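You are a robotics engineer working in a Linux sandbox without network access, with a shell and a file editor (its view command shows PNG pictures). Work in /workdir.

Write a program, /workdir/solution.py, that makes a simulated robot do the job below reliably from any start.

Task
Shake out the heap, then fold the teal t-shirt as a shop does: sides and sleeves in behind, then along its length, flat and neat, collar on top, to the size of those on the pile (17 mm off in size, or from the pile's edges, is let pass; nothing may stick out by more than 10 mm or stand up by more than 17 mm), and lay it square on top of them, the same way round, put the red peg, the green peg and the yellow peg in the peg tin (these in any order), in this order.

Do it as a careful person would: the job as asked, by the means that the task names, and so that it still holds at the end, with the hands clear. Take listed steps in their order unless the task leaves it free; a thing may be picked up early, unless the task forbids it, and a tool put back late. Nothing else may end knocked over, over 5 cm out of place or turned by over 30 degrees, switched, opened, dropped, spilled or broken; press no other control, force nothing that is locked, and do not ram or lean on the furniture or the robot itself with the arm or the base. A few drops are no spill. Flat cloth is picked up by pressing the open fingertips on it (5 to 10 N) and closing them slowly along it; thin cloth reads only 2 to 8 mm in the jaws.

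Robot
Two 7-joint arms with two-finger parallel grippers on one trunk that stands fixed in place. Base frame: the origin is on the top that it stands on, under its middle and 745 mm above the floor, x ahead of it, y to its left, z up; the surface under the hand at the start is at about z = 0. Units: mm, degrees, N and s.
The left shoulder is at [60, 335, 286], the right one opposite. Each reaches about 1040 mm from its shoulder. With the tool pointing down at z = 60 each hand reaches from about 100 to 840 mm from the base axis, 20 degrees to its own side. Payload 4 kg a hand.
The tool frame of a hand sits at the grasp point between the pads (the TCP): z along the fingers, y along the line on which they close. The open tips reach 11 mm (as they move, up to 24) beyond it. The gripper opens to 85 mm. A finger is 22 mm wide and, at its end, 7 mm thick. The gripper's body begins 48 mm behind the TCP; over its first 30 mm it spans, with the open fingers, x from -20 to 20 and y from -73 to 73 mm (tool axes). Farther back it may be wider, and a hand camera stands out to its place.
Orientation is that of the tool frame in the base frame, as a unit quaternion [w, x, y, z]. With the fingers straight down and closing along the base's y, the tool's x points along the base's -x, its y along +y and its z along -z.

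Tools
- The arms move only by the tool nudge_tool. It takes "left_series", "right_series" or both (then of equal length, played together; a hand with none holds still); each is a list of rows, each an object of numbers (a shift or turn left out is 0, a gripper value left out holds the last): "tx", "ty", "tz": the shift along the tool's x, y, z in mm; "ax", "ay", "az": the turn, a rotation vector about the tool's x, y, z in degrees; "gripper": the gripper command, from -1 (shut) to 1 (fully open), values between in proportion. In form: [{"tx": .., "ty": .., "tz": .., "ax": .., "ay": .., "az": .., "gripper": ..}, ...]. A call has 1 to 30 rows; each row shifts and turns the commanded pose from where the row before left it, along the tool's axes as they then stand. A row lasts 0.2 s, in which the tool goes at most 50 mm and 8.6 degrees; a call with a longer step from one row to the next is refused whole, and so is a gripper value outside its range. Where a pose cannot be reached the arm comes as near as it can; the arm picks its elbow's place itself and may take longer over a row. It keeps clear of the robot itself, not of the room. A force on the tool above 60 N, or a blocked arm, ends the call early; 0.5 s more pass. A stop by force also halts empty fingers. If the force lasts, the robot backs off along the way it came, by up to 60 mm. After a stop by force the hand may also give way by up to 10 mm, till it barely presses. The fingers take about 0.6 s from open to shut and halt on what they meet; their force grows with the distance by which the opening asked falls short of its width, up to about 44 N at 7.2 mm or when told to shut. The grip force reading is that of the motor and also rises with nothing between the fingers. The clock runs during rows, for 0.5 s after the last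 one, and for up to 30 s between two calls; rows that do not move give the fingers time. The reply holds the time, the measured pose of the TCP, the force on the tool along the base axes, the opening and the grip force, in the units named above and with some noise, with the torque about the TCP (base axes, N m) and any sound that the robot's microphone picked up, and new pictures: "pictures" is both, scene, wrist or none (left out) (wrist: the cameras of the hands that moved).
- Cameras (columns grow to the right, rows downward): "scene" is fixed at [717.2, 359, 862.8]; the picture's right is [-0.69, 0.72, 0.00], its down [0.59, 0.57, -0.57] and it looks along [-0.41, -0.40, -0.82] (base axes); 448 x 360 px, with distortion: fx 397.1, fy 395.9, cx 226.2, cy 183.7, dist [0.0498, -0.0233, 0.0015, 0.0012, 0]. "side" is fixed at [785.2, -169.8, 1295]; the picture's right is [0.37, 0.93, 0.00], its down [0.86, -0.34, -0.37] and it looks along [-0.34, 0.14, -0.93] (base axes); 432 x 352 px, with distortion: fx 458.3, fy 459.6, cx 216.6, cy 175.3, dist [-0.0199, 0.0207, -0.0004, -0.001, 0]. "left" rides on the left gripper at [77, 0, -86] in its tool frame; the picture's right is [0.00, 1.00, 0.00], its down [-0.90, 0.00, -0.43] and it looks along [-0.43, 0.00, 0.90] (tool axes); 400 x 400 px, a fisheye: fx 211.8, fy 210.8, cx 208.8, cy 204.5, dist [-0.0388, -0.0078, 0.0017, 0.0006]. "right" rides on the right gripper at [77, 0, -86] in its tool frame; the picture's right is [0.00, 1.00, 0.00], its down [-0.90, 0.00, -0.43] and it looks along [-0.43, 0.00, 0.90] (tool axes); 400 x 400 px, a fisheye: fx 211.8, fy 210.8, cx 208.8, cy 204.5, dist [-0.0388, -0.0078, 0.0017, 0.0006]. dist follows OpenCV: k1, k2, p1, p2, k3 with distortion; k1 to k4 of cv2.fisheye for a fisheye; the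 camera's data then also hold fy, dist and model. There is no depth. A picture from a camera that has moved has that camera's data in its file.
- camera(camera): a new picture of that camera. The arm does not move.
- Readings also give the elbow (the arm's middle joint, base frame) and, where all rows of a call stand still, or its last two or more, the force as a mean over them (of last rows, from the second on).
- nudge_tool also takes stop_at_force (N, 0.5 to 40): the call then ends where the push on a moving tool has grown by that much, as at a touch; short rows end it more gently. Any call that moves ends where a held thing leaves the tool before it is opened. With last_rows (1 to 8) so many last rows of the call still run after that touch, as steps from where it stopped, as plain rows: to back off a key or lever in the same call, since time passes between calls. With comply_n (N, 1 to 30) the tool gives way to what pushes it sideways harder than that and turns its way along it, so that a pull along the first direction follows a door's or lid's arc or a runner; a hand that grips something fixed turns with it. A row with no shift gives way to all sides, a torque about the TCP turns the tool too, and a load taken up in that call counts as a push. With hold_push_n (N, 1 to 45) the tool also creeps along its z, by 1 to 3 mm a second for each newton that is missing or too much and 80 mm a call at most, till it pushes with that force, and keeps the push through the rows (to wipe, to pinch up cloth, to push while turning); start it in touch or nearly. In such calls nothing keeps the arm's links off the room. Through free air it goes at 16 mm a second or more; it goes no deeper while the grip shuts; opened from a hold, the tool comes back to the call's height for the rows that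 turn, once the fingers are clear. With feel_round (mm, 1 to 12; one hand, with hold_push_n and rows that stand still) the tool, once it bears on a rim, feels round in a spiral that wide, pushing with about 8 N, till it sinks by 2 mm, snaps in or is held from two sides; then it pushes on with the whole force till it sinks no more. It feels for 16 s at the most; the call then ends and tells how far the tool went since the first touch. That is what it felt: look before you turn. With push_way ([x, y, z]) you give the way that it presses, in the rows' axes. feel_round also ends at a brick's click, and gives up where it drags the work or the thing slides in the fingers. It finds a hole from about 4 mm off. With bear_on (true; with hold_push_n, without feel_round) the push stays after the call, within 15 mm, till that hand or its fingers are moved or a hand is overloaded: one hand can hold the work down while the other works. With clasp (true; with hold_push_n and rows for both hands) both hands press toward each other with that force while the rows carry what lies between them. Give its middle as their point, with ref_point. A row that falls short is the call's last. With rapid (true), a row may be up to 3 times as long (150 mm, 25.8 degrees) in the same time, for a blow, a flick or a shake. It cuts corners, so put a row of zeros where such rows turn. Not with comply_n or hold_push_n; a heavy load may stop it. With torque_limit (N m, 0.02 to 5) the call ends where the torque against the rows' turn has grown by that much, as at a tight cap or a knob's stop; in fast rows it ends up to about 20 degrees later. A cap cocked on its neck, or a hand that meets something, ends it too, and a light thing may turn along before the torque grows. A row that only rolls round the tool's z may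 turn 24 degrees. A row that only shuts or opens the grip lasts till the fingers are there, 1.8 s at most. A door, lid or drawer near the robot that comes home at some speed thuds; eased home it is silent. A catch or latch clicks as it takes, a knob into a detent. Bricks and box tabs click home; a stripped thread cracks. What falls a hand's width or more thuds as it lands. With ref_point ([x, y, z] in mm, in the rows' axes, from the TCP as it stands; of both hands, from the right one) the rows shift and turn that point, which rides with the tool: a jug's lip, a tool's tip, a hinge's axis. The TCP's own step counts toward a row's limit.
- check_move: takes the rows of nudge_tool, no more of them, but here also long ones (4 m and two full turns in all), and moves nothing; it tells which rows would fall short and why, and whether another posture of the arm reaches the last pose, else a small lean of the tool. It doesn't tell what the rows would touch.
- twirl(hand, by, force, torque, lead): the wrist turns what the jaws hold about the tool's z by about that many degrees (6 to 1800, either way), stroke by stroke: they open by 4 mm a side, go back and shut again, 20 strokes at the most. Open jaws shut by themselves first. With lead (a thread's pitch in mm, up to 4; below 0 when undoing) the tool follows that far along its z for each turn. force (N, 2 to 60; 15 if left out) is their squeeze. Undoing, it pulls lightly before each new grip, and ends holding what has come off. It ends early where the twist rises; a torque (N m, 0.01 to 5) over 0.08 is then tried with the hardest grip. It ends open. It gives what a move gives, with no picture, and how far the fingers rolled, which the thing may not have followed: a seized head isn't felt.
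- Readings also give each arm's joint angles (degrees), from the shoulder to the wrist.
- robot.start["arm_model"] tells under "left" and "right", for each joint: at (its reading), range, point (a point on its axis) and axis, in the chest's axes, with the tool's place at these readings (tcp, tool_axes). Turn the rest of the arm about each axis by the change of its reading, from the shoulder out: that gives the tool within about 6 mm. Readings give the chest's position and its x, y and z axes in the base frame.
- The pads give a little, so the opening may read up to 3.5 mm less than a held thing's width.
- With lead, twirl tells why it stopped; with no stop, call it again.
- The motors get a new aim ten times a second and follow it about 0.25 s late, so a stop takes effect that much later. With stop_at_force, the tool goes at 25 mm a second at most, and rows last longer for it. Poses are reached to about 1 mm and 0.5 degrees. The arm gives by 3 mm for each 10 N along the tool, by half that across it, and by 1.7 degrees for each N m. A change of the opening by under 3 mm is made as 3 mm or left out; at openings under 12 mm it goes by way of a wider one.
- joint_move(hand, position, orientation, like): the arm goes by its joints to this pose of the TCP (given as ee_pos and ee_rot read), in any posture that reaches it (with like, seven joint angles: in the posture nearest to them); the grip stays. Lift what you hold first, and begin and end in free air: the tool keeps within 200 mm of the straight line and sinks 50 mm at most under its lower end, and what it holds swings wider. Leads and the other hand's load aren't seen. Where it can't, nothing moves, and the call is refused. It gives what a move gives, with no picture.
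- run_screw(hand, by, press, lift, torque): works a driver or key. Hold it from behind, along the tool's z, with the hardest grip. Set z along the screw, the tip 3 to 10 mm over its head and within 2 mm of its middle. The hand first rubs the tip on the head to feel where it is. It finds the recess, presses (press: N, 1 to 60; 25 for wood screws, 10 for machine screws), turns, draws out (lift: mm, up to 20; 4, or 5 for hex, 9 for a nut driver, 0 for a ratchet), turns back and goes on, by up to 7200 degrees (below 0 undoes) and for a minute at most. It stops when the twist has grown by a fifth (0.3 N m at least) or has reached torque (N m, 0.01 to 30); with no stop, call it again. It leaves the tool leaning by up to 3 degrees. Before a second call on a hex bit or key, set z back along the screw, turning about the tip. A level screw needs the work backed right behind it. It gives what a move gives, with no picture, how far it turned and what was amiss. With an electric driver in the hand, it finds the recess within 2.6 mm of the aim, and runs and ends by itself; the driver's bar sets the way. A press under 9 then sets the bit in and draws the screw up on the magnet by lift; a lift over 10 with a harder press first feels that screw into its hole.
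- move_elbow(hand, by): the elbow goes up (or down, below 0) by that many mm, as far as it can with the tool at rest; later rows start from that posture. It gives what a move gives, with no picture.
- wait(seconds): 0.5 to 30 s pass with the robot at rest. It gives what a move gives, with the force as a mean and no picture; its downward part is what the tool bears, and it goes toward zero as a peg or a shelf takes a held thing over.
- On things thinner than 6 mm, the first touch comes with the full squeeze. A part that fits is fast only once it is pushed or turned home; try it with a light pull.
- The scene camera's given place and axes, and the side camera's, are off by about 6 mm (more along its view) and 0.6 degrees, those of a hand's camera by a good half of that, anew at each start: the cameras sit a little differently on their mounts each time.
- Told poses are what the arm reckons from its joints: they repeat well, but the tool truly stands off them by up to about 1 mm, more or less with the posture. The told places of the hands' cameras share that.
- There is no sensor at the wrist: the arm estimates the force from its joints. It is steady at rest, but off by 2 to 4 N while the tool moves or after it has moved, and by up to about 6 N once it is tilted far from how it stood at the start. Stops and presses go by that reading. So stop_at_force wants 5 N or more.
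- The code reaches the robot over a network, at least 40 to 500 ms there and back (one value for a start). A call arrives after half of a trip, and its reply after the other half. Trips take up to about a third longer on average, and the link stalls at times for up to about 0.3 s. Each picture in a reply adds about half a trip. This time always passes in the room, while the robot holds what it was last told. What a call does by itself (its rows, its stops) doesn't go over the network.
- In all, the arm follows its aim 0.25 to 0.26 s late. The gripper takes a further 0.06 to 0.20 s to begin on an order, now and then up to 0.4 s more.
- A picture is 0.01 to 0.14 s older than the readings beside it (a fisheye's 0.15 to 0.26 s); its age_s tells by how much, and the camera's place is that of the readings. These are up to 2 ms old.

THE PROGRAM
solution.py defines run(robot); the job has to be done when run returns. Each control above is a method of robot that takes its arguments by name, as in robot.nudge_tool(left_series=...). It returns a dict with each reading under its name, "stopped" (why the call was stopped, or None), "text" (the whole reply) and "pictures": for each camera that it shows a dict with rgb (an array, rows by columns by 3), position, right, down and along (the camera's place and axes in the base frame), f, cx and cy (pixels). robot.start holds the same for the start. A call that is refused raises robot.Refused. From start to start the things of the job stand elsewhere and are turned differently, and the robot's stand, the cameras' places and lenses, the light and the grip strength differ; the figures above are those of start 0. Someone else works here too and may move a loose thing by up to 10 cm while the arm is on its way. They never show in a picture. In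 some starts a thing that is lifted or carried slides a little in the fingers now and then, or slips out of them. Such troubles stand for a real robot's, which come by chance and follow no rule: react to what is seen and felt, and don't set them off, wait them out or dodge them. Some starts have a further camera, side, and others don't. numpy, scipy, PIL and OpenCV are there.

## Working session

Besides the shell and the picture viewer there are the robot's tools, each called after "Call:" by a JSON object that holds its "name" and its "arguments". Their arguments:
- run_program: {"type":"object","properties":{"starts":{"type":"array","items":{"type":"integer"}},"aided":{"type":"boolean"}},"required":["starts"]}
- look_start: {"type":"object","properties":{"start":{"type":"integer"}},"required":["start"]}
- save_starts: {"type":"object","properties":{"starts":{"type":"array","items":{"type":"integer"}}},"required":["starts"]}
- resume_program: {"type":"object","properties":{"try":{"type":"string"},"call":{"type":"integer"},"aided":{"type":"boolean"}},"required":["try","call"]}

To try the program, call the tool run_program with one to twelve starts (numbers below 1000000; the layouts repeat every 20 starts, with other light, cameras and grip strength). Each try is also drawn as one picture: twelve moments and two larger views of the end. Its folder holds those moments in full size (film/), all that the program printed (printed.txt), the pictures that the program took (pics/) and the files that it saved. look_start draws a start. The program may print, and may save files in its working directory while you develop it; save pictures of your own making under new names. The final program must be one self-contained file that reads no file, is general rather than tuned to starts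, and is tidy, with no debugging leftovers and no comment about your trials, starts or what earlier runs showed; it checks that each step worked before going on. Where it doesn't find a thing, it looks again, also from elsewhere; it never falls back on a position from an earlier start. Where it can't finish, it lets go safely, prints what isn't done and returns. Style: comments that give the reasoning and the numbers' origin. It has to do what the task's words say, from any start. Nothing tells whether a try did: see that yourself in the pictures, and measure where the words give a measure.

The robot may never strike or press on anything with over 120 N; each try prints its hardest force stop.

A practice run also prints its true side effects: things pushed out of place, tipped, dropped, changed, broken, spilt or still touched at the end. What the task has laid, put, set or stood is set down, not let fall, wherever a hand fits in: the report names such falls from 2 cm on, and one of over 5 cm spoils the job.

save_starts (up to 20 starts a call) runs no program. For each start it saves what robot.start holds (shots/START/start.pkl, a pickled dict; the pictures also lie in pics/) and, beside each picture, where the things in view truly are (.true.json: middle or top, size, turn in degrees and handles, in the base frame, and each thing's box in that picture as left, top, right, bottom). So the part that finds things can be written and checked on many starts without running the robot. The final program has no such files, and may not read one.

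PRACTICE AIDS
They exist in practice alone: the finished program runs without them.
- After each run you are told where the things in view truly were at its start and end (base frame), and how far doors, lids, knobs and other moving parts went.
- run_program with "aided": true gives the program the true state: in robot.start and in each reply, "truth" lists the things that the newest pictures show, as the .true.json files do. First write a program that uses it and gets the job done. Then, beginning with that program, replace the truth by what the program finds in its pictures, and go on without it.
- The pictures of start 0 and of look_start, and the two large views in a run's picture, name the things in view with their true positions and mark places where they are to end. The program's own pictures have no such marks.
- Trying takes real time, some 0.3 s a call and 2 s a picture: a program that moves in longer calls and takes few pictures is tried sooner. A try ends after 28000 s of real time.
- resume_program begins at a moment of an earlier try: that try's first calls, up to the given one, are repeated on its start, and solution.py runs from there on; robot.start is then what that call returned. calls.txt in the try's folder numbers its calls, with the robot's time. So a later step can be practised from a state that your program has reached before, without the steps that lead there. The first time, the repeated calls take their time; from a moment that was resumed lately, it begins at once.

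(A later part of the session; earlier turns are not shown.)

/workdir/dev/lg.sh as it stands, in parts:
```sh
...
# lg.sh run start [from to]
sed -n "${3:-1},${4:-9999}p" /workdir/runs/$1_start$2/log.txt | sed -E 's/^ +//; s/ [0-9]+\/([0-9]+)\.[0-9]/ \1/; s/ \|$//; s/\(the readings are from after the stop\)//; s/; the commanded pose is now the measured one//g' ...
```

```bash
cd /workdir; cat src/g_fold.py src/i_job.py
```

```text
# ------------------------------------------------------------------ folding

PILE_TOP = 51.0      # two folded shirts on their board
THICK = 21.0         # each of them
RIM = 2.0            # of their outline lies in shade and is not seen as pink
LAYER = 3.2          # the height of one layer of cloth in a fold
NARROWER = 4.0       # the side folds' lines, than the pile: the strip spreads when it is folded again
DRAG = 7.0           # the laid shirt springs back by this when it is let go
STATIONS = np.array([30, 90, 150, 210, 270, 330, 375])       # where the strip's width is measured

# What the task lets pass (mm).
TOLERANCE = {'size': 17, 'edges': 17, 'sticks out': 10, 'stands up': 17}


def pink(pictures, top):
    """Cells of the colour of the pile's top shirt, at the height where that is widest."""
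    cells = agreed([flatten(p, top - 16) for p in pictures], lambda rgb: coloured(rgb, 'pink'))
    return morph(cells, cv2.MORPH_OPEN, 3)


def top_shirt(pictures, top):
    """The pile's outline, or None. The red carpet can look pink too; the pile is
    the bluest patch that has about a folded shirt's 420 cm2, or half of that in view."""
    labels, count = ndimage.label(ndimage.binary_fill_holes(pink(pictures, top)))
    hues = [np.where(valid, hsv(rgb)[0], np.nan) for rgb, valid in (flatten(p, top - 16) for p in pictures)]
    patches = [labels == label for label in range(1, count + 1)]
    found = [(np.nanmedian([hue[patch] for hue in hues]), patch) for patch in patches
             if 20000 < patch.sum() * CELL ** 2 < 60000]
    hue, patch = min(found, key=lambda option: option[0], default=(360, None))
    return patch if hue < 339 else None


class Folder(Opener):
    """Folds the open shirt and lays it on the pile."""

    def again(self, step, *arguments):
        """A pinch that missed has spoilt nothing: look, and try once more."""
        for _ in range(2):
            try:
                return step(*arguments)
            except Missed as missed:
                print('Trying again:', missed)
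                self.release()
                self.look(z=8)
        return step(*arguments)

    def views_round(self, xy):
        """Four views, each from above one quarter of the pile. Each sees the edges
        next to it nearly end on, and together they tell heights."""
        self.park('left')
        return [self.view_from_above(xy + offset, 230) for offset in ((65, 60), (-45, 60), (-45, -60), (65, -60))]

    def find_pile(self):
        """Measure the pile's top shirt: its frame (u from the collar to the fold), size and height."""
        for y in (-200, -400, 200):
            self.look(y)
            mask = top_shirt(self.pictures, PILE_TOP)
            if mask is not None:
                pictures = self.views_round(MAP[mask].mean(0))
                mask = top_shirt(pictures, PILE_TOP)
            if mask is not None:
                break
        else:
            raise Trouble('the pile was not found')
        # This height carries the camera's own error, which then drops out of the sizes.
        self.top = np.percentile(relief(pictures, mask, PILE_TOP - THICK)[:, 2], 96)
        mask = ndimage.binary_fill_holes(largest(pink(pictures, self.top) & morph(mask, cv2.MORPH_DILATE, 12)))
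        self.pile, length, width = package(mask)
        self.length, self.width = length + 2 * RIM, width + 2 * RIM
        self.edges = [side + RIM for side in sides(mask, self.pile, self.length, self.width)]

    def turn_over(self, grips, across, radii, layers):
        """Poses that carry the pinched edge to its mirror place beyond the fold.

        across is the way from the edge to the fold and on, radii the cloth between
        each hand and the fold, layers how many will then lie under its fingertips.
        """
        path = []
        for angle in np.arange(22.5, 181, 22.5):
            c, s = way(angle)
            poses = {}
            for hand, p in grips.items():
                # Under the circle round the fold, so that the cloth never pulls; but near it
                # on the way down, for a slack belly would sweep up what lies there.
                rise = 0.85 * radii[hand] * s
                if angle < 90:
                    rise = min(rise, 0.8 * radii[hand] * (1 - c) + 30 * s)
                poses[hand] = tip_pose(hand, tip_of(p)[:2] + across * radii[hand] * (1 - c),
                                       rise + LAYER * layers[hand] * angle / 180, p[3], p[4:] - across * angle / 18)
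            path.append(poses)
        return path

    def side_spots(self, frame, side):
        """Ways to take a side, best first: by the hem and on the sleeve, where they
        lie farthest out. Turned a little, the hand by the hem can lean to reach farther."""
        out = way(frame.heading + 90 * side)

        def best(places):
            options = []
            for u, extra in places:
                edge = self.shirt.edge(frame.at(u, 0), out)
                for bite in (9, 15, 21, 27, 33):
                    spot = Spot(frame.at(u, side * (edge - bite)), bearing(out))
                    options.append((20 * self.table.cramped(spot) + bite + extra - 0.3 * edge, spot))
            return min(options, key=lambda option: option[0])[1]

        far = best([(u, 0.15 * abs(u - 340)) for u in range(280, 371, 10)])
        near = best([(22, 0), (34, 6), (50, 20)])
        if max(self.table.walled(near), self.table.walled(far)) > 4:
            raise Trouble('there is no room for a hand beside the shirt')
        options = []
        for freedom, order in itertools.product((0, 45), (HANDS, HANDS[::-1])):
            spots = dict(zip(order, (Spot(near.xy, near.outward, freedom=freedom), far)))
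            options.append((pinch_poses(spots)[0] + freedom + 10 * (order[0] == HANDS[side < 0]), spots))
        return [spots for _, spots in sorted(options, key=lambda option: option[0])]

    def fold_side(self, frame, side, line):
        """Fold one side over; line(u) is how far from the middle the fold is to lie."""
        out = way(frame.heading + 90 * side)

        def path(grips):
            tips = {hand: frame.local(tip_of(p)) for hand, p in grips.items()}
            # The second sleeve comes down on the first.
            return self.turn_over(grips, -out, {hand: side * v - line(u) for hand, (u, v) in tips.items()},
                                  {hand: 7 if side > 0 and u > LENGTH / 2 else 4 for hand, (u, v) in tips.items()})

        for spots in self.side_spots(frame, side):
            poses = pinch_poses(spots)[1]
            legs = together(approach(poses) + path(poses))
            if self.arms.reaches({hand: leg + list(wiped(hand, leg[-1], -40 * out)) for hand, leg in legs.items()}):
                break
        else:
            raise Trouble('a side of the shirt is out of reach')
        self.carry(path(self.pinch(spots)), step=30)
        self.check_grip()
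        self.release(opening=30, wipe=-40 * out)

    def strip_edges(self, frame, side):
        return np.array([self.shirt.edge(frame.at(u, 0), way(frame.heading + 90 * side)) for u in STATIONS])

    def fold_sides(self, frame):
        """The second fold makes up for where the first one came to lie."""
        half = (self.width - NARROWER) / 2
        self.again(self.fold_side, frame, -1, lambda u: half)
        self.look(z=6)
        done = np.poly1d(np.polyfit(STATIONS, self.strip_edges(frame, -1), 1))
        self.again(self.fold_side, frame, 1, lambda u: half + np.clip(half - 3 - done(u), -12, 12))
        self.look(z=8)
        widths = self.strip_edges(frame, 1) + self.strip_edges(frame, -1) - self.width
        self.demand({'size': max(widths.max(), -widths[3:].mean() - 10)})

    def end_spots(self, frame, end, opening, bite, floor):
        """The two corners at the far (1) or near (-1) end of the strip or the
        folded shirt, 71 mm to either side, where the flaps lie. The cameras face apart."""
        out = end * way(frame.heading)
        spots = {}
        for hand in HANDS:
            start = frame.at(0, SIDE[hand] * 71)
            spots[hand] = Spot(start + (self.shirt.edge(start, out) - bite) * out, bearing(out), opening, 30, floor,
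                               camera=frame.heading + 90 * SIDE[hand])
        return spots

    def fold_length(self, heading):
        """Bring the hem over the sleeves, which keeps them in. The chest is still underneath."""
        frame, length, _ = package(self.shirt.mask, heading)
        out = way(frame.heading)
        grips = self.pinch(self.end_spots(frame, -1, 40, 9, 1.0))
        line = length / 2 - self.length
        radii = {hand: line - frame.local(tip_of(p))[0] for hand, p in grips.items()}
        self.carry(self.turn_over(grips, out, radii, dict.fromkeys(HANDS, 8)), step=30)
        self.check_grip()
        self.release(opening=30, wipe=45 * out)

    def transfer(self, heading, end, floor):
        """Take the folded shirt by its fold, peel it up, and lay it on the pile collar first.
        The face that hangs towards the robot comes to lie on top: so it is turned
        over if the fold is its near end (-1), and not if that is its far end (1)."""
        frame, length, _ = package(self.shirt.mask, heading)
        # The outer finger stands 12 mm beyond the fold, so that all layers come.
        grips = self.pinch(self.end_spots(frame, end, 56, 16, floor + 3), self.pile.heading - frame.heading)
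        tips = {hand: frame.local(tip_of(p)) * [end, 1] for hand, p in grips.items()}
        held = np.mean([u for u, _ in tips.values()])
        hang = length - 36

        def over(place, u, z):
            # The wrists stay out beyond x = 330, else the left arm would meet the right shoulder.
            lean = np.degrees(np.arcsin(np.clip(330 - place.at(u, 0)[0], 0, 200) / 334))
            # If the fold is askew, so are the hands, and the shirt's sides hang plumb and lie square.
            c, s = way(np.interp(z, [PILE_TOP + 40, hang + PILE_TOP], [0, 90]))
            c *= 1 if place is self.pile else end
            return {hand: tip_pose(hand, place.at(u + c * (along - held), aside), z + s * (along - held),
                                   grips[hand][3] + place.heading - frame.heading,
                                   -SIDE[hand] * 6 * way(place.heading + 90) - lean * way(place.heading))
                    for hand, (along, aside) in tips.items()}

        # The collar comes down 20 mm beyond its place and is dragged there, which keeps the layers taut.
        first, last = -self.length / 2 - 20, held + DRAG
        clear = hang + PILE_TOP + 50
        peeled = end * (held - 0.7 * hang)
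        self.carry([over(frame, end * (held - 25), floor + 50), over(frame, peeled, floor + hang + 10),
                    over(frame, peeled, clear), over(self.pile, first, clear)], step=35)
        self.check_grip()
        self.carry([over(self.pile, first, clear - 35), over(self.pile, first + 70, clear - 80),
                    over(self.pile, last - 30, PILE_TOP + 40), over(self.pile, last, PILE_TOP + 14)], step=25)
        self.check_grip()
        self.release(opening=40, wipe=40 * way(self.pile.heading))

    def inspect(self):
        """Measure the shirt on the pile by each of the task's terms (mm)."""
        pictures = self.views_round(self.pile.origin)
        # Against the white board, the middle of a blurred edge lies at a higher level than against wood.
        shirt = self.shirt = Shirt(pictures, self.top + 12, 0.07)
        if shirt.area < 0.6 * self.length * self.width or not shirt.chest_up:
            raise Trouble('the shirt does not lie on the pile with its chest up')
        beyond = (abs(self.pile.local(MAP[pink(pictures, self.top)])) - [self.length / 2, self.width / 2]).max(1)
        if ((beyond > 5) & (beyond < 40)).sum() > 40:
            raise Trouble('the pile has moved')
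        frame, length, width = package(shirt.mask, self.pile.heading)
        edges = sides(shirt.mask, self.pile, self.length, self.width)
        self.surface = relief(pictures, shirt.mask, self.top)
        heights = self.surface[:, 2]
        return {'size': max(abs(length - self.length), abs(width - self.width)),
                'edges': max(abs(own - below).max() for own, below in zip(edges, self.edges)),
                'sticks out': max(side.max() - np.median(side) for side in sides(shirt.mask, frame, length, width)),
                'stands up': np.percentile(heights, 99.5) - min(np.median(heights), self.top + THICK)}

    def pat(self):
        """Press the highest places down. The layers arch over the sleeves, and stay flat once pressed."""
        points = self.surface
        level = min(np.median(points[:, 2]), self.top + THICK) + 10
        for _ in range(5):
            high = points[points[:, 2] >= max(level, points[:, 2].max() - 1), :2]
            if not len(high):
                break
            xy = high[np.argmin(np.linalg.norm(high - np.median(high, axis=0), axis=1))]
            points = points[np.linalg.norm(points[:, :2] - xy, axis=1) > 32]
            above = tip_pose('right', xy, PILE_TOP + 48, self.pile.heading)
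            self.arms.move({'right': [(above, 20), (above, 20, 2)]})
            # 12 N squeeze the folded shirt to about 9 mm.
            self.arms.move({'right': [shifted(above, dz=-41)]}, step=5, stop_at_force=12)
            self.arms.move({'right': [above]})

    def amiss(self, faults):
        return [name for name, fault in faults.items() if fault > self.strictness * TOLERANCE[name]]

    def demand(self, faults):
        if self.amiss(faults) and not self.last_attempt:
            raise Trouble('the fold is amiss in its %s' % ', '.join(self.amiss(faults)))

    def fold_and_lay(self):
        frame = self.open_shirt()
        self.fold_sides(frame)
        self.again(self.fold_length, frame.heading)
        # The pile may have been moved meanwhile.
        self.find_pile()
        self.look(z=15)
        # The fold is still a loose roll, which gives 6 to 18 mm of length when the shirt hangs by it.
        self.demand({'size': abs(package(self.shirt.mask, frame.heading)[1] + 12 - self.length) - 6})
        self.again(self.transfer, frame.heading, -1, 0)
        faults = self.inspect()
        for _ in range(3):
            if set(self.amiss(faults)) - {'stands up'}:
                self.transfer(self.pile.heading, 1, PILE_TOP)
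                faults = self.inspect()
        for limit in (11, 13, 13):
            if faults['stands up'] > limit and set(self.amiss(faults)) <= {'stands up'}:
                self.pat()
                faults = self.inspect()
        if self.amiss(faults):
            raise Trouble('the shirt on the pile is amiss: %s' % ', '.join(
                '%s %.0f mm' % (name, faults[name]) for name in self.amiss(faults)))

    def stack_shirt(self):
        """A fold that comes out badly is shaken out and made anew. The first
        attempts keep a margin to the task's limits, for the error of measuring."""
        self.find_pile()
        for self.strictness in (0.8, 0.87, 0.94, 1.0, 1.0):
            try:
                return self.fold_and_lay()
            except Trouble as trouble:
                print('Trying again:', trouble)
                self.abandon()
        self.last_attempt = True
        self.fold_and_lay()


# ------------------------------------------------------------------ the job

class Job(Folder, PegPacker):

    def __init__(self, robot):
        super().__init__(robot)
        self.strictness = 1.0
        self.last_attempt = False

    def survey(self):
        """Calibrate the hand cameras, map the table and choose the lane."""
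        # The hands start with their cameras towards the robot; they swing round where they have room.
        apart = {hand: pose([400, SIDE[hand] * 210], 380, self.arms.goal[hand][3]) for hand in HANDS}
        self.arms.travel(apart)
        for hand in HANDS:
            self.arms.repose(hand, pose(apart[hand], 380))
        self.calibrate()
        for y in (-150, 150):
            self.look(y)
        self.lane = self.table.lane()

    def do_shirt(self):
        self.survey()
        try:
            self.stack_shirt()
        finally:
            self.abandon()

    def clear_hands(self):
        self.arms.travel(HOME)


def run(robot):
    job = Job(robot)
    for name, step in (('folding and stacking the shirt', job.do_shirt), ('putting the pegs in the tin', job.pack_pegs),
                       ('drawing the hands back', job.clear_hands)):
        try:
            step()
        except (Trouble, robot.Refused) as trouble:
            print('Not done: %s, because %s' % (name, trouble))
```

```bash
cd /workdir; cat src/h_pegs.py; cat dev/harness.py; cat dev/e12.py; cat dev/sm.sh
```

```text
# --------------------------------------------------------------------- pegs

PEG_LENGTH = 90.0
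TIN = (125.0, 90.0)      # outside; its walls are 3 mm thick
TIN_FLOOR, TIN_RIM = 13.0, 44.0
CARRY = 60.0             # height of the fingertips with a peg: just over the rim, so that a slip falls little


def peg_cells(picture, name, z):
    """Cells of a peg's colour, and the cells of which that can be told: in view, and
    away from the shirts and the tray, whose edges can look alike."""
    rgb, valid = flatten(picture, z)
    large = morph(coloured(rgb, 'teal') | coloured(rgb, 'pink') | coloured(rgb, 'orange'), cv2.MORPH_OPEN, 10)
    valid &= ~morph(large & valid, cv2.MORPH_DILATE, 12)
    return coloured(rgb, name) & valid, valid


def find_peg(picture, name, z=14.0):
    """The peg's frame, or None: the best place for a bar of its colour with none
    of that colour round it, which tells it from the red carpet too."""
    mask, valid = peg_cells(picture, name, z)
    offsets = np.stack(np.meshgrid(*[np.arange(-70, 71, CELL)] * 2, indexing='ij'), -1)
    options = []
    for heading in np.arange(0, 180, 7.5):
        u, v = abs(np.moveaxis(turned(offsets, -heading), -1, 0))
        bar, flanks, ends = ((part / part.sum()).astype(np.float32) for part in (
            (u < 40) & (v < 4.5), (u < 40) & (abs(v - 16) < 3), (abs(u - 61) < 6) & (v < 6)))
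        score = (cv2.filter2D(mask.astype(np.float32), -1, bar)
                 - cv2.filter2D((mask | ~valid).astype(np.float32), -1, 1.3 * flanks + 0.4 * ends))
        options.append((score.max(), heading, MAP.reshape(-1, 2)[score.argmax()]))
    score, heading, middle = max(options, key=lambda option: option[0])
    if score < 0.35:
        return None
    u, v = Frame(middle, heading).local(MAP[mask]).T
    own = (abs(u) < 56) & (abs(v) < 11)
    slope, offset = np.polyfit(u[own], v[own], 1)
    along = (u[own].min() + u[own].max()) / 2 if np.ptp(u[own]) < PEG_LENGTH + 10 else 0.0
    return Frame(Frame(middle, heading).at(along, offset + slope * along), heading + np.degrees(np.arctan(slope)))


def find_tin(picture, slack):
    """The tin's frame, u along it, or None. Seen aslant, its side adds to its
    outline, for which slack (mm) allows."""
    rgb, valid = flatten(picture, TIN_RIM)
    blue = morph(coloured(rgb, 'blue') & valid, cv2.MORPH_OPEN, 2)
    labels, count = ndimage.label(morph(blue, cv2.MORPH_CLOSE, 14))
    for label in range(1, count + 1):
        box = cv2.boxPoints(cv2.minAreaRect(MAP[labels == label].astype(np.float32)))
        long, short = sorted((box[1] - box[0], box[2] - box[1]), key=np.linalg.norm, reverse=True)
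        excess = np.linalg.norm([long, short], axis=1) + CELL - TIN
        if (excess > -12).all() and (excess < slack).all():
            return Frame(box.mean(0), wrap(bearing(long), 180))
    return None


class PegPacker(Hands):
    """Puts the pegs in the tin with the right hand, on whose side they lie."""

    def search(self, find, near=None):
        """Look where a thing was last seen, then all over the table; what is
        found from high up is looked at again from 240 mm straight above it."""
        if near is not None:
            found = find(self.view_from_above(near, 155))
            if found and np.linalg.norm(found.origin - near) < 40:
                return found
        for xy in ((580, -380), (580, -60), (330, -480), (330, -120), (470, 200)):
            found = find(self.view_from_above(np.array(xy, float), 320))
            if found:
                found = find(self.view_from_above(found.origin, 155))
            if found:
                return found
        return None

    def locate_tin(self):
        self.tin = self.search(lambda picture: find_tin(picture, 40), self.tin and self.tin.origin)
        if self.tin is None:
            raise Trouble('the peg tin was not found')

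    def in_tin(self, peg):
        """Both ends within the walls; a peg that leans on the rim has one beyond them."""
        ends = self.tin.local(peg.at(np.array([-1, 1]) * (PEG_LENGTH / 2 - 3), 0))
        return (abs(ends) < np.array(TIN) / 2 - 2).all()

    def pegs_outside(self):
        self.locate_tin()
        self.pegs = {name: find_peg(self.picture, name, TIN_FLOOR + 8) for name in PEGS}
        self.packed = {name: peg for name, peg in self.pegs.items() if peg and self.in_tin(peg)}
        return [name for name in PEGS if name not in self.packed]

    def pack_pegs(self):
        self.tin = None
        self.park('left')
        for attempt in range(12):
            outside = self.pegs_outside()
            if not outside:
                return
            name = outside[attempt % len(outside)]
            try:
                self.pick_peg(name)
                self.put_peg(name)
            except Trouble as trouble:
                print('Trying again:', trouble)
                self.set_down()
        raise Trouble('not in the tin: the %s peg' % ', the '.join(self.pegs_outside()))

    def has_peg(self):
        """A peg is 15 mm thick, and the pads give by up to 3.5 mm."""
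        return 6 < self.arms.opening('right') < 20

    def pick_peg(self, name):
        arms = self.arms
        peg = self.search(lambda picture: find_peg(picture, name), self.pegs[name] and self.pegs[name].origin)
        if peg is None:
            raise Trouble('the %s peg was not found' % name)
        heading = wrap(peg.heading, 180, middle=self.tin.heading)
        # 30 mm leaves 7 mm a side for the camera's error, and fits between a peg and its neighbours.
        p = Spot(peg.origin, heading + 90, 30, floor=0, camera=heading).poses('right')[1][0]
        arms.move({'right': [(shifted(p, dz=CARRY + 20), 30), shifted(p, dz=30)]})
        p = arms.touch_down('right', p[2] - 1)
        beside = self.beside_board(peg, tip_of(p)[2])
        if beside is not None:
            # One finger stands on the board and the peg lies below it: draw the peg away first.
            p = shifted(p, dz=1.2)
            arms.move({'right': [p, (shifted(p, *(14 * beside)), 22, 5)]})
            p = arms.touch_down('right', tip_reach(22) - 1)
        p = shifted(p, dz=2.5)
        arms.move({'right': [p, (p, 0), (p, 0, 2)]})
        if self.has_peg():
            arms.move({'right': [shifted(p, dz=CARRY - tip_of(p)[2])]}, step=20)
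        if not self.has_peg():
            raise Trouble('the %s peg is not in the fingers' % name)

    def beside_board(self, peg, floor):
        """If the fingers stopped on the 9 mm board though the peg has bare wood
        on one side: the way to that side."""
        rgb, _ = flatten(self.picture, 5)
        wood = [sample(wooden(rgb), peg.at(np.arange(-10, 11, 4.0), side * 13)).mean() for side in (1, -1)]
        if floor > 5 and max(wood) > 0.7:
            return way(peg.heading + (90 if wood[0] > wood[1] else -90))
        return None

    def put_peg(self, name):
        arms = self.arms
        # With the camera over the tin: it may have been moved, and the peg may have slid.
        grip = arms.goal['right']
        lean = grip[4:] @ way(grip[3])
        heading = wrap(self.tin.heading, 180, middle=grip[3])
        p = tip_pose('right', self.tin.origin - 77 * way(heading), CARRY, heading, lean * way(heading))
        arms.move({'right': [p]}, step=30, pictures='wrist')
        picture = self.photo('right')
        tin = find_tin(picture, 14)
        if tin is None or not self.has_peg():
            raise Trouble('the tin has moved, or the peg has slipped')
        self.tin = tin
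        u, v = Frame(tip_of(p)[:2], heading).local(MAP[peg_cells(picture, name, CARRY + 6)[0]]).T
        end = u[(abs(v) < 10) & (u < 75)]
        slid = np.clip(end.max() - PEG_LENGTH / 2, -20, 20) if len(end) else 0.0
        # The walls leave 18 mm to either side of the middle for a peg and the opening fingers.
        taken = [tin.local(peg.origin)[1] for peg in self.packed.values()]
        slot = max((18, -18, 0), key=lambda v: min([abs(v - other) for other in taken], default=0))
        heading = wrap(tin.heading, 180, middle=heading)
        p = tip_pose('right', tin.at(0, slot) - slid * way(heading), CARRY, heading, lean * way(heading))
        arms.move({'right': [p, shifted(p, dz=TIN_RIM + 6 - CARRY)]}, step=30)
        p = arms.touch_down('right', p[2] - CARRY + TIN_FLOOR + 1)
        self.let_peg_go(p)

    def let_peg_go(self, p):
        p = shifted(p, dz=1.5)
        self.arms.insist({'right': [(p, 24), (p, 24, 2), (shifted(p, dz=70), 24, 3)]})

    def set_down(self):
        """After a mishap: a peg still held goes back on whatever is beneath it."""
        try:
            p = self.arms.touch_down('right', tip_reach(0)) if self.has_peg() else self.arms.goal['right']
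            self.let_peg_go(p)
        except Trouble as trouble:
            print(trouble)

# ======== dev harness
import os, sys, time, pickle, traceback
def START(): return int(os.getcwd().split('start')[-1].split('_')[0])
V = {}
real_run = run
class Spy:
    def __init__(s, robot):
        s.r = robot; s.start = robot.start; s.Refused = robot.Refused; s.t0 = time.time(); s.n = 0; s.truth = {}; s.clock = 0
        s.take(robot.start)
    def take(s, rep):
        for x in rep.get('truth', []) or []:
            if 'centre' in x: s.truth[x['name']] = x
    def __getattr__(s, name):
        f = getattr(s.r, name)
        def g(**kw):
            if s.clock > V.get('limit', 9999): raise SystemError('sim time limit')
            rep = f(**kw); s.n += 1; s.take(rep)
            if name == 'check_move' and 'short by' in rep['text']: print('   CHECK', rep['text'][:260].replace('\n', ' | '))
            if 'left_ee_pos' in rep and name != 'check_move':
                s.clock = rep['clock']
                n = max([len(v) for k, v in kw.items() if k.endswith('series')] + [0])
                fr = sys._getframe(1)
                while fr.f_code.co_name in ('move', 'carry', 'insist', 'travel', 'g'): fr = fr.f_back
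                print(f"   #{s.n} {time.time()-s.t0:.0f}/{rep['clock']:.1f} {fr.f_code.co_name} n{n} " + ' '.join(
                    f"{h[0].upper()}{np.round(rep[h+'_ee_pos']).astype(int).tolist()} w{rep[h+'_gripper_width']} f{np.round(rep[h+'_wrist_force']).astype(int).tolist()} j{np.round(rep[h+'_joint angles'])[[2,5,6]].astype(int).tolist()} e{round(rep[h+'_elbow'][2])}".replace(', ', ',') for h in HANDS)
                    + (' STOP ' + str(rep['stopped']) if rep['stopped'] else '')
                    + ''.join(' |' + l for l in rep['text'].split('\n') if not l.startswith(('clock', 'left_', 'right_', 'chest', 'left joints', 'right joints', 'truth')))[:300])
            return rep
        return g
SPY = None
_snaps = [0]
def keep(tag, pictures, quiet=False, **more):
    _snaps[0] += 1
    t = SPY.truth.get('teal t-shirt')
    print('SNAP', _snaps[0], tag, t and not quiet and str({k: (np.array(v).astype(int).tolist() if k != 'lies_open' else v) for k, v in t.items() if k in ('top_z', 'own_corners', 'corners', 'lies_open', 'neck')}).replace(', ', ','))
    pickle.dump(dict(tag=tag, pictures=list(pictures), truth=dict(SPY.truth), call=SPY.n, **more), open(f'snap_{_snaps[0]:03d}_{tag}.pkl', 'wb'))
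_last = ['start']
def hook(cls, name, before=None, after=None):
    f = getattr(cls, name)
    def g(self, *a, **k):
        if before: before(self, *a, **k)
        r = f(self, *a, **k)
        if after: after(self, r, *a, **k)
        return r
    setattr(cls, name, g)
def _mark(name):
    def b(self, *a, **k): _last[0] = name.replace('_', ''); print('==', name)
    return b
for _n in ('tip_pass', 'hem_pass', 'shoulder_pass', 'abandon', 'fold_side', 'fold_length', 'transfer', 'fetch', 'lay_across', 'pat', 'pack_pegs'): hook(Job, _n, _mark(_n))
def _looked(J, r, y=None, z=4.0):
    tag = _last[0] if y is None or J.lane is None else 'side'
    keep(tag, J.pictures, quiet=tag == 'side', yc=J.lane.at(LENGTH / 2, 0)[1] if y is None else y, lane=J.lane and (J.lane.origin, J.lane.heading), z=z, done=True)
hook(Job, 'look', after=_looked)
def _round(J, r, xy): J.round = r
hook(Job, 'views_round', after=_round)
def _pile(J, r):
    k = SPY.truth.get('folded pink t-shirt'); F = k and Frame(k['centre'][:2], k['yaw'] - 90)
    print('PILE', J.pile.origin, round(J.pile.heading, 1), round(J.length, 1), round(J.width, 1), J.top, k and ('err', F.local(J.pile.origin), round(wrap(J.pile.heading - F.heading), 1)))
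    keep('pink', J.round, quiet=True, F=(J.pile.origin, J.pile.heading), done=True)
hook(Job, 'find_pile', after=_pile)
_inspect = Job.inspect
def _ins(J):
    try: r = _inspect(J); print('INSPECT', {k: round(float(v), 1) for k, v in r.items()}); return r
    finally: keep('pile', J.round, F=(J.pile.origin, J.pile.heading), size=(J.length, J.width, J.top), edges=J.edges, done=True)
Job.inspect = _ins
hook(Job, 'survey', after=lambda J, r: print('LANE', J.lane.origin, J.lane.heading, 'errors', J.errors))
hook(Job, 'demand', before=lambda J, f: print('DEMAND', {k: round(float(v), 1) for k, v in f.items()}))
hook(Job, 'strip_edges', after=lambda J, r, f, s: print('edges', s, r.round()))
hook(Shirt, 'hem', after=lambda S, r, e=None: print('hem', round(r[1]), round(r[2], 1), 'print', S.chest_up))
hook(Shirt, 'spread_out', after=lambda S, r, h: print('lie', r[0].origin, round(r[0].heading), {k: round(v) for k, v in r[1].items()}))
hook(Shirt, 'tucked', after=lambda S, r, f: print('tucked', round(r)))
hook(Arms, 'untangle', before=lambda A: print('UNTANGLE'))
_package = package
def package(mask, heading=None):
    r = _package(mask, heading); print('package', r[0].origin, round(r[0].heading, 1), round(r[1], 1), round(r[2], 1)); return r
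def harness(main):
    def run(robot):
        global SPY
        out = sys.stdout; sys.stdout = open('log.txt', 'w', buffering=1)
        np.set_printoptions(legacy='1.25', precision=1, suppress=True)
        SPY = Spy(robot); err = None
        try: main(SPY)
        except Exception: traceback.print_exc(file=sys.stdout); err = traceback.format_exc()[-200:]
        sys.stdout = out
        print('real', round(time.time() - SPY.t0), err or '')
    return run

def main(robot):
    S = START(); V.update(dict(limit=600), **VARIANTS.get(S, {})); print(V)
    globals().update({k: v for k, v in V.items() if k.isupper()})
    real_run(robot)
VARIANTS = {}
run = harness(main)
#!/bin/bash
# sm.sh run starts...: compact story
r=$1; shift
for s in "$@"; do echo "--- $s"; grep -hE "^==|Trying|FAILED|INSPECT|DEMAND|UNTANGLE|STOP stopped.*(60|block|left the)|^tall|Not done|SNAP [0-9]+ pile" /workdir/runs/${r}_start$s/log.txt | sed -E "s/^== //; s/_pass//; s/SNAP ([0-9]+) pile .*'top_z': ([0-9]+).*/top\2/; s/^ +(#[0-9]+) [0-9\/.]+ ([a-z_]+) .*STOP (.{60}).*/\1 \2 \3/; s/'//g; s/Trying again: /! /" | tr '\n' ';' | fold -w 4000; echo; done
```

```bash
cd /workdir; dev/sm.sh 014 117 106 108 100 107 109 118 111 113 102 103 105 2>&1 | sed 's/the commanded pose is now the measured one//g'; for d in runs/014_*; do echo $d $(grep -E '^   #' $d/log.txt | tail -1 | cut -c1-30); done
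```

```text
--- 117
tip;#18 pinch stopped in row 8 (left hand): the held thing left the tool; ;! the left hand got too little cloth;abandon;tip;tip;tip;tip;tip;tip;hem;shoulder;hem;! the left hand got too little cloth;abandon;shoulder;fold_side;fold_side;DEMAND {size: 4.6};fold_length;DEMAND {size: -2.5};transfer;INSPECT {size: 8.4, edges: 24.0, sticks out: 10.8, stands up: 24.0};top94;transfer;INSPECT {size: 5.5, edges: 10.0, sticks out: 4.4, stands up: 13.0};top83;pat;INSPECT {size: 7.1, edges: 10.0, sticks out: 6.0, stands up: 12.0};top81;abandon;pack_pegs;
--- 106
tip;! the left hand got too little cloth;abandon;tip;#25 hoist stopped in row 4 (left hand): the held thing left the tool; ;! a move stopped in row 4 (left hand): the held thing left the tool; ;abandon;tip;hem;hem;lay_across;hem;shoulder;hem;fold_side;fold_side;DEMAND {size: -0.6};fold_length;DEMAND {size: -0.7};transfer;INSPECT {size: 6.7, edges: 5.6, sticks out: 4.9, stands up: 15.0};top88;pat;INSPECT {size: 6.8, edges: 5.4, sticks out: 4.7, stands up: 9.0};top81;abandon;pack_pegs;
--- 108
tip;hem;lay_across;hem;shoulder;fold_side;fold_side;DEMAND {size: -3.2};fold_length;DEMAND {size: -0.8};transfer;INSPECT {size: 7.0, edges: 10.0, sticks out: 4.2, stands up: 13.0};top84;pat;INSPECT {size: 6.4, edges: 8.0, sticks out: 3.3, stands up: 10.0};top82;abandon;pack_pegs;
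--- 100
tip;! the cloth has slipped from the left hand;abandon;#24 abandon stopped in row 1 (left hand): the held thing left the tool; ;! a move stopped in row 1 (left hand): the held thing left the tool; ;tip;hem;lay_across;hem;shoulder;fold_side;fold_side;DEMAND {size: -1.8};fold_length;DEMAND {size: 0.3};transfer;INSPECT {size: 3.8, edges: 6.1, sticks out: 4.0, stands up: 19.0};top92;pat;INSPECT {size: 3.3, edges: 6.8, sticks out: 2.2, stands up: 12.0};top86;abandon;pack_pegs;
--- 107
tip;#21 tip stopped in row 1 (left hand): the held thing left the tool; ;! a move stopped in row 1 (left hand): the held thing left the tool; ;abandon;tip;hem;lay_across;hem;shoulder;fold_side;fold_side;DEMAND {size: 5.2};fold_length;DEMAND {size: -5.9};transfer;INSPECT {size: 0.5, edges: 13.0, sticks out: 5.9, stands up: 16.0};top85;pat;INSPECT {size: 4.0, edges: 12.1, sticks out: 5.5, stands up: 12.0};top81;abandon;pack_pegs;! the red peg is not in the fingers;
--- 109
tip;tip;tip;tip;tip;tip;hem;shoulder;fold_side;fold_side;DEMAND {size: -1.3};fold_length;DEMAND {size: -2.9};transfer;INSPECT {size: 9.5, edges: 10.0, sticks out: 4.7, stands up: 17.0};top89;pat;INSPECT {size: 7.8, edges: 8.0, sticks out: 4.8, stands up: 11.0};top83;abandon;pack_pegs;
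--- 118
tip;hem;shoulder;fold_side;fold_side;DEMAND {size: 0.2};fold_length;DEMAND {size: -4.1};transfer;INSPECT {size: 1.0, edges: 22.1, sticks out: 4.2, stands up: 28.0};top90;transfer;INSPECT {size: 13.2, edges: 14.6, sticks out: 8.0, stands up: 18.0};top88;transfer;INSPECT {size: 19.4, edges: 13.9, sticks out: 11.6, stands up: 18.0};top89;transfer;INSPECT {size: 25.0, edges: 16.1, sticks out: 17.7, stands up: 22.0};top92;! the shirt on the pile is amiss: size 25 mm, edges 16 mm, sticks out 18 mm, stands up 22 mm;abandon;fetch;abandon;tip;! the left hand got too little cloth;abandon;tip;tip;tip;tip;hem;shoulder;fold_side;fold_side;DEMAND {size: 5.0};fold_length;abandon;
--- 111
tip;hem;hem;lay_across;hem;shoulder;fold_side;fold_side;DEMAND {size: 0.1};fold_length;DEMAND {size: 4.6};transfer;INSPECT {size: 5.0, edges: 10.4, sticks out: 3.1, stands up: 15.0};top86;pat;INSPECT {size: 4.9, edges: 10.4, sticks out: 4.8, stands up: 8.0};top80;abandon;pack_pegs;! the yellow peg is not in the fingers;! the yellow peg is not in the fingers;
--- 113
tip;#19 hoist stopped in row 3 (left hand): the held thing left the tool; ;! a move stopped in row 3 (left hand): the held thing left the tool; ;abandon;tip;hem;lay_across;hem;shoulder;fold_side;fold_side;DEMAND {size: 2.7};fold_length;DEMAND {size: -4.9};transfer;INSPECT {size: 10.8, edges: 17.4, sticks out: 8.0, stands up: 13.0};top84;transfer;INSPECT {size: 21.1, edges: 17.2, sticks out: 10.1, stands up: 11.0};top82;transfer;INSPECT {size: 31.0, edges: 21.1, sticks out: 7.6, stands up: 16.0};top87;transfer;INSPECT {size: 38.4, edges: 24.7, sticks out: 7.7, stands up: 14.0};top84;! the shirt on the pile is amiss: size 38 mm, edges 25 mm, stands up 14 mm;abandon;fetch;abandon;tip;hem;hem;tip;hem;! the right hand got too little cloth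;abandon;hem;shoulder;abandon;
--- 102
tip;hem;shoulder;fold_side;fold_side;DEMAND {size: 4.5};fold_length;DEMAND {size: -5.2};transfer;INSPECT {size: 4.1, edges: 7.7, sticks out: 3.3, stands up: 16.0};top87;pat;INSPECT {size: 4.2, edges: 6.5, sticks out: 3.2, stands up: 9.0};top81;abandon;pack_pegs;
--- 103
tip;hem;hem;lay_across;! a move fell short;abandon;hem;hem;shoulder;fold_side;fold_side;DEMAND {size: 0.2};fold_length;DEMAND {size: -3.1};transfer;INSPECT {size: 5.3, edges: 9.5, sticks out: 3.4, stands up: 18.0};top89;pat;INSPECT {size: 2.7, edges: 11.0, sticks out: 3.3, stands up: 12.0};top83;abandon;pack_pegs;
--- 105
tip;#19 hoist stopped in row 3 (right hand): the held thing left the tool;;! a move stopped in row 3 (right hand): the held thing left the tool; ;abandon;tip;hem;shoulder;fold_side;fold_side;DEMAND {size: 6.7};fold_length;DEMAND {size: -5.3};transfer;INSPECT {size: 13.9, edges: 11.0, sticks out: 2.4, stands up: 20.0};top90;transfer;INSPECT {size: 13.1, edges: 10.4, sticks out: 4.4, stands up: 17.0};top88;pat;INSPECT {size: 9.6, edges: 10.2, sticks out: 2.4, stands up: 13.0};top80;abandon;pack_pegs;
runs/014_start100 #157 3407/411.7 clear_hands
runs/014_start102 #139 2783/348.0 clear_hands
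runs/014_start103 #169 3429/457.6 clear_hands
runs/014_start105 #153 3314/408.6 clear_hands
runs/014_start106 #178 3831/512.0 clear_hands
runs/014_start107 #166 3294/456.8 clear_hands
runs/014_start108 #150 3191/413.9 clear_hands
runs/014_start109 #198 4144/570.9 clear_hands
runs/014_start111 #176 3402/511.5 clear_hands
runs/014_start113 #207 5097/602.0 release n9
runs/014_start117 #228 4525/579.4 clear_hands
runs/014_start118 #226 4774/603.8 look n11 L[
```

```bash
cd /workdir; cat dev/hmap.py; cat dev/fin.py; cat dev/lays.py; ls runs/014_start117 | head -80; ls runs/014_start117/pics | head -20;  ls runs/014_start117/pics | wc -l
```

```text
"""hmap.py pattern: height maps of the shirt on the pile"""
import sys
sys.path[:0]=['/workdir/dev']
from lays import *
import inspect as _i
src=open('/workdir/src/c_vision.py').read(); a=src.index('def relief('); b=src.index('class Shirt')
exec(src[a:b].replace('def relief','def relief2').replace('return np.dstack([grid, ndimage.median_filter(levels[fine.argmax(0)], 11)])[depth > 10]','return ndimage.median_filter(levels[fine.argmax(0)], 11),depth>10,grid'))
ims=[]
for f in load(sys.argv[1]):
    d=pickle.load(open(f,'rb')); L,W,top=d['size']; sh=Shirt(d['pictures'],top+12,0.07); F=Frame(*d['F'])
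    if sh.area<20000: continue
    H,m,g=relief2(d['pictures'],sh.mask,top); H=H-top+51; t=d['truth']['teal t-shirt']
    im=cv2.applyColorMap(np.clip((H-55)*255/35,0,255).astype(np.uint8),cv2.COLORMAP_JET); im[~m]=40
    for q,col in zip(t['own_corners'],[(255,255,255)]*2+[(0,0,0)]*2): cv2.circle(im,(int(q[1]-g[0,0,1]),int(q[0]-g[0,0,0])),4,col,-1)
    fr,l,w=package(sh.mask,F.heading); k=d['truth'].get('folded pink t-shirt'); K=Frame(k['centre'][:2],k['yaw']-90); c=K.local(np.array(t['corners']))
    u,v=K.local(sh.rim).T
    txt=f"{f.split('/')[-2].replace('_start',' ')} top{t['top_z']:.0f} max{np.percentile(H[m],99.5):.0f} med{np.median(H[m]):.0f}"
    print(txt,f'size {l:.0f}x{w:.0f} turn {fr.heading-K.heading:.1f} u {u.min():.0f}..{u.max():.0f} v {v.min():.0f}..{v.max():.0f} true u {c[:,0].min():.0f}..{c[:,0].max():.0f} v {c[:,1].min():.0f}..{c[:,1].max():.0f}',t.get('size'))
    cv2.putText(im,txt,(3,15),0,0.5,(255,255,255),1); ims.append(im)
cv2.imwrite('/workdir/view/a.png',grid(ims,6,300,300))
"""fin.py run starts tags width: close-ups. tag[:index]; ortho for top views, raw for profiles"""
import sys
sys.path[:0]=['/workdir/dev']
from lays import *
run,starts,tags=sys.argv[1],sys.argv[2].split(','),sys.argv[3].split(','); W=int(sys.argv[4]) if len(sys.argv)>4 else 380
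def bright(im):
    m=coloured(im[...,::-1].copy(),'teal'); g=150/max(40,np.median(im[...,1][m])) if m.any() else 1
    return np.clip(im*g,0,255).astype(np.uint8)
ims=[]
for s in starts:
    for tag in tags:
        tg,_,ix=tag.partition(':'); ix=int(ix or -1)
        fs=load(f'/workdir/runs/{run}_start{s}/snap*_{tg}.pkl')
        if tg=='open':
            al=load(f'/workdir/runs/{run}_start{s}/snap*.pkl'); fs=[a for a,b in zip(al,al[1:]) if 'foldside' in b and 'foldside' not in a]
        if len(fs)<=max(ix,-ix-1): ims.append(np.zeros((W,W,3),np.uint8)); continue
        f=fs[ix]; d=pickle.load(open(f,'rb')); t=d['truth'].get('teal t-shirt'); c=np.mean(t['corners'],0) if t else np.r_[d['F'][0],d.get('z',60)]
        if tg.startswith('profile'):
            p=d['pictures'][0]; F=Frame(*d['F']); U,Z=np.meshgrid(np.linspace(150,-150,W),np.linspace(210,-90,W)*0.5+20)
            uv=project(p,np.dstack([F.at(U,0*U+40),Z])).astype(np.float32); im=cv2.remap(p['rgb'][...,::-1],uv[...,0],uv[...,1],cv2.INTER_CUBIC)
            for z in (51,72,89): y=int(np.argmin(abs(Z[:,0]-z))); cv2.line(im,(0,y),(20,y),(0,255,255)); cv2.line(im,(W-20,y),(W,y),(0,255,255))
        else:
            R=255 if tg in('open','foldside','hempass','shoulderpass') else 160; z=68 if c[2]>40 else 10
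            g=np.stack(np.meshgrid(np.linspace(-R,R,W)+c[0],np.linspace(-R,R,W)+c[1],indexing='ij'),-1)
            ps=d['pictures'] if len(d['pictures'])<3 else d['pictures'][:1]+d['pictures'][3:]
            im=np.mean([flatten(p if d.get('done') else balanced(p),z,g)[0] for p in ps],0).astype(np.uint8)[...,::-1].copy()
            px=lambda p:(int((p[1]-c[1]+R)/2/R*W),int((p[0]-c[0]+R)/2/R*W))
            if c[2]>40:
                k=d['truth'].get('folded pink t-shirt'); F=Frame(k['centre'][:2],k['yaw']-90) if k else Frame(*d['F'])
                cv2.polylines(im,[np.array([px(p) for p in F.at(np.array([1,1,-1,-1])*114.5,np.array([1,-1,-1,1])*94.5)])],True,(255,255,255),1)
            if t:
                for q,col in zip(t['own_corners']+[t['neck']],[(0,0,255)]*2+[(255,0,0)]*2+[(255,255,255)]): cv2.circle(im,px(q),3,col,-1)
                for q in t['corners']: cv2.drawMarker(im,px(q),(0,255,255),0,7)
        im=bright(im); cv2.putText(im,f"{s} {tag} "+(f"top{t['top_z']:.0f}" if t else ''),(3,15),0,0.5,(0,0,0),2); ims.append(im)
n=len(tags)*max(1,1900//W//len(tags))
cv2.imwrite('/workdir/view/a.png',grid(ims,n,W,W))
import sys,glob,pickle
sys.path[:0]=['/workdir/dev','/workdir/src']
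from sheet import grid
exec(''.join(open(f).read() for f in sorted(glob.glob('/workdir/src/[a-z]_*.py'))))
def load(p):
    fs=sum([glob.glob(q) for q in p.split(',')],[])
    return sorted(fs,key=lambda f:(f.split('/')[-2].split('_')[0],int(f.split('/')[-2].split('start')[1].split('_')[0]),f))
def tile(f,draw=True):
    d=pickle.load(open(f,'rb')); d['pictures']=[balanced(p) for p in d['pictures']]; sh=Shirt(d['pictures'])
    (a,va),(b,vb)=sh.views[0],sh.views[-1]
    w=np.clip((MAP[...,1]-d['yc'])/60+.5,0.001,.999)*va; w2=(1-w)*vb+1e-6
    im=((a*w[...,None]+b*w2[...,None])/(w+w2)[...,None]).astype(np.uint8)[...,::-1].copy()
    t=d['truth'].get('teal t-shirt')
    px=lambda p:(int((p[1]-MAP_Y[0])/CELL),int((p[0]-MAP_X[0])/CELL))
    if draw and t:
        for c,col in zip(t['own_corners']+[t['neck']],[(0,0,255)]*2+[(255,0,0)]*2+[(255,255,255)]): cv2.circle(im,px(c),3,col,-1)
    return d,sh,im,px
def crop(im,d,f,txt=''):
    j=px0=int((d['yc']+20-MAP_Y[0])/CELL); im=im[55:355,max(0,j-165):max(0,j-165)+330].copy()
    cv2.putText(im,f.split('/')[-2].split('_start')[1]+' '+f.split('/')[-1][6:-4]+' '+txt,(3,15),0,0.5,(0,0,0),3)
    cv2.putText(im,f.split('/')[-2].split('_start')[1]+' '+f.split('/')[-1][6:-4]+' '+txt,(3,15),0,0.5,(0,255,255),1); return im
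if __name__=='__main__':
    ims=[]
    for f in load(sys.argv[1]):
        d,sh,im,px=tile(f); ims.append(crop(im,d,f,str(d['truth'].get('teal t-shirt',{}).get('lies_open',''))))
    w=int(sys.argv[3]); cv2.imwrite('/workdir/view/a.png',grid(ims,int(sys.argv[2]),w,int(w*300/330)))
calls.txt
film
film.png
log.txt
pics
printed.txt
snap_001_start.pkl
snap_002_start.pkl
snap_003_side.pkl
snap_004_pink.pkl
snap_005_start.pkl
snap_006_abandon.pkl
snap_007_tippass.pkl
snap_008_tippass.pkl
snap_009_tippass.pkl
snap_010_tippass.pkl
snap_011_tippass.pkl
snap_012_tippass.pkl
snap_013_hempass.pkl
snap_014_shoulderpass.pkl
snap_015_abandon.pkl
snap_016_shoulderpass.pkl
snap_017_foldside.pkl
snap_018_foldside.pkl
snap_019_side.pkl
snap_020_pink.pkl
snap_021_foldlength.pkl
snap_022_pile.pkl
snap_023_pile.pkl
snap_024_pile.pkl
solution.py
000_left.json
000_left.png
000_right.json
000_right.png
000_scene.json
000_scene.png
000_side.json
000_side.png
006_left.json
006_left.png
006_right.json
006_right.png
007_left.json
007_left.png
007_right.json
007_right.png
009_left.json
009_left.png
009_right.json
009_right.png
172
```

```bash
cd /workdir; python3 dev/hmap.py '/workdir/runs/014*/snap*_pile.pkl'
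```

```text
014 100 top92 max91 med79 size 223x190 turn 0.4 u -107..115 v -96..92 true u -91..106 v -91..87 None
014 100 top86 max84 med76 size 229x190 turn -0.7 u -110..117 v -96..92 true u -92..108 v -91..87 None
014 102 top87 max88 med77 size 227x183 turn 0.5 u -109..116 v -90..92 true u -118..105 v -87..87 None
014 102 top81 max81 med75 size 227x183 turn 1.0 u -109..116 v -92..89 true u -120..104 v -89..88 None
014 103 top89 max90 med79 size 226x191 turn 3.7 u -114..114 v -102..90 true u -112..108 v -87..88 None
014 103 top83 max84 med78 size 230x188 turn 3.7 u -115..115 v -102..88 true u -114..108 v -84..88 None
014 105 top90 max92 med81 size 224x172 turn 0.4 u -107..115 v -90..81 true u -101..109 v -84..80 None
014 105 top88 max89 med81 size 213x189 turn -0.9 u -106..106 v -88..99 true u -92..104 v -87..98 None
014 105 top80 max85 med77 size 216x186 turn 0.0 u -110..106 v -87..98 true u -93..103 v -86..96 None
014 106 top88 max87 med77 size 223x193 turn -1.0 u -107..114 v -97..95 true u -97..104 v -89..89 None
014 106 top81 max81 med75 size 223x194 turn -0.7 u -107..114 v -97..95 true u -96..104 v -89..91 None
014 107 top85 max88 med80 size 227x185 turn 2.3 u -106..120 v -101..84 true u -107..116 v -94..83 None
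014 107 top81 max84 med77 size 231x185 turn 2.5 u -108..120 v -102..82 true u -110..116 v -93..82 None
014 108 top84 max85 med77 size 233x192 turn -0.9 u -119..114 v -89..101 true u -125..109 v -91..89 None
014 108 top82 max82 med76 size 232x192 turn -0.1 u -119..112 v -91..99 true u -127..108 v -92..89 None
014 109 top89 max89 med80 size 224x195 turn 0.5 u -106..117 v -93..101 true u -99..109 v -88..90 None
014 109 top83 max83 med75 size 225x193 turn -0.4 u -110..115 v -93..99 true u -96..108 v -88..94 None
014 111 top86 max87 med77 size 221x190 turn -2.0 u -111..110 v -91..101 true u -100..109 v -88..80 None
014 111 top80 max80 med75 size 223x191 turn -2.1 u -114..110 v -91..101 true u -97..109 v -89..82 None
014 113 top84 max85 med78 size 238x195 turn -3.2 u -110..120 v -102..94 true u -101..116 v -86..88 None
014 113 top82 max83 med77 size 243x207 turn 1.8 u -122..123 v -101..105 true u -111..123 v -82..103 None
014 113 top87 max88 med79 size 243x217 turn 0.2 u -124..119 v -106..109 true u -99..119 v -111..104 None
014 113 top84 max86 med80 size 233x224 turn -1.0 u -114..117 v -110..113 true u -90..111 v -101..104 None
014 117 top94 max96 med81 size 224x194 turn 3.4 u -108..115 v -102..90 true u -96..109 v -101..80 None
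014 117 top83 max85 med78 size 222x190 turn -0.8 u -106..114 v -101..88 true u -77..108 v -105..95 None
014 117 top81 max84 med78 size 226x193 turn -0.6 u -107..118 v -102..90 true u -81..108 v -104..89 None
014 118 top90 max100 med80 size 227x184 turn 5.0 u -110..115 v -100..86 true u -117..109 v -98..83 None
014 118 top88 max90 med79 size 230x198 turn 1.5 u -116..109 v -100..99 true u -115..110 v -85..77 None
014 118 top89 max90 med80 size 237x204 turn 2.6 u -117..114 v -107..96 true u -109..118 v -89..78 None
014 118 top92 max94 med81 size 250x210 turn 7.1 u -122..117 v -105..96 true u -118..117 v -93..94 None
```

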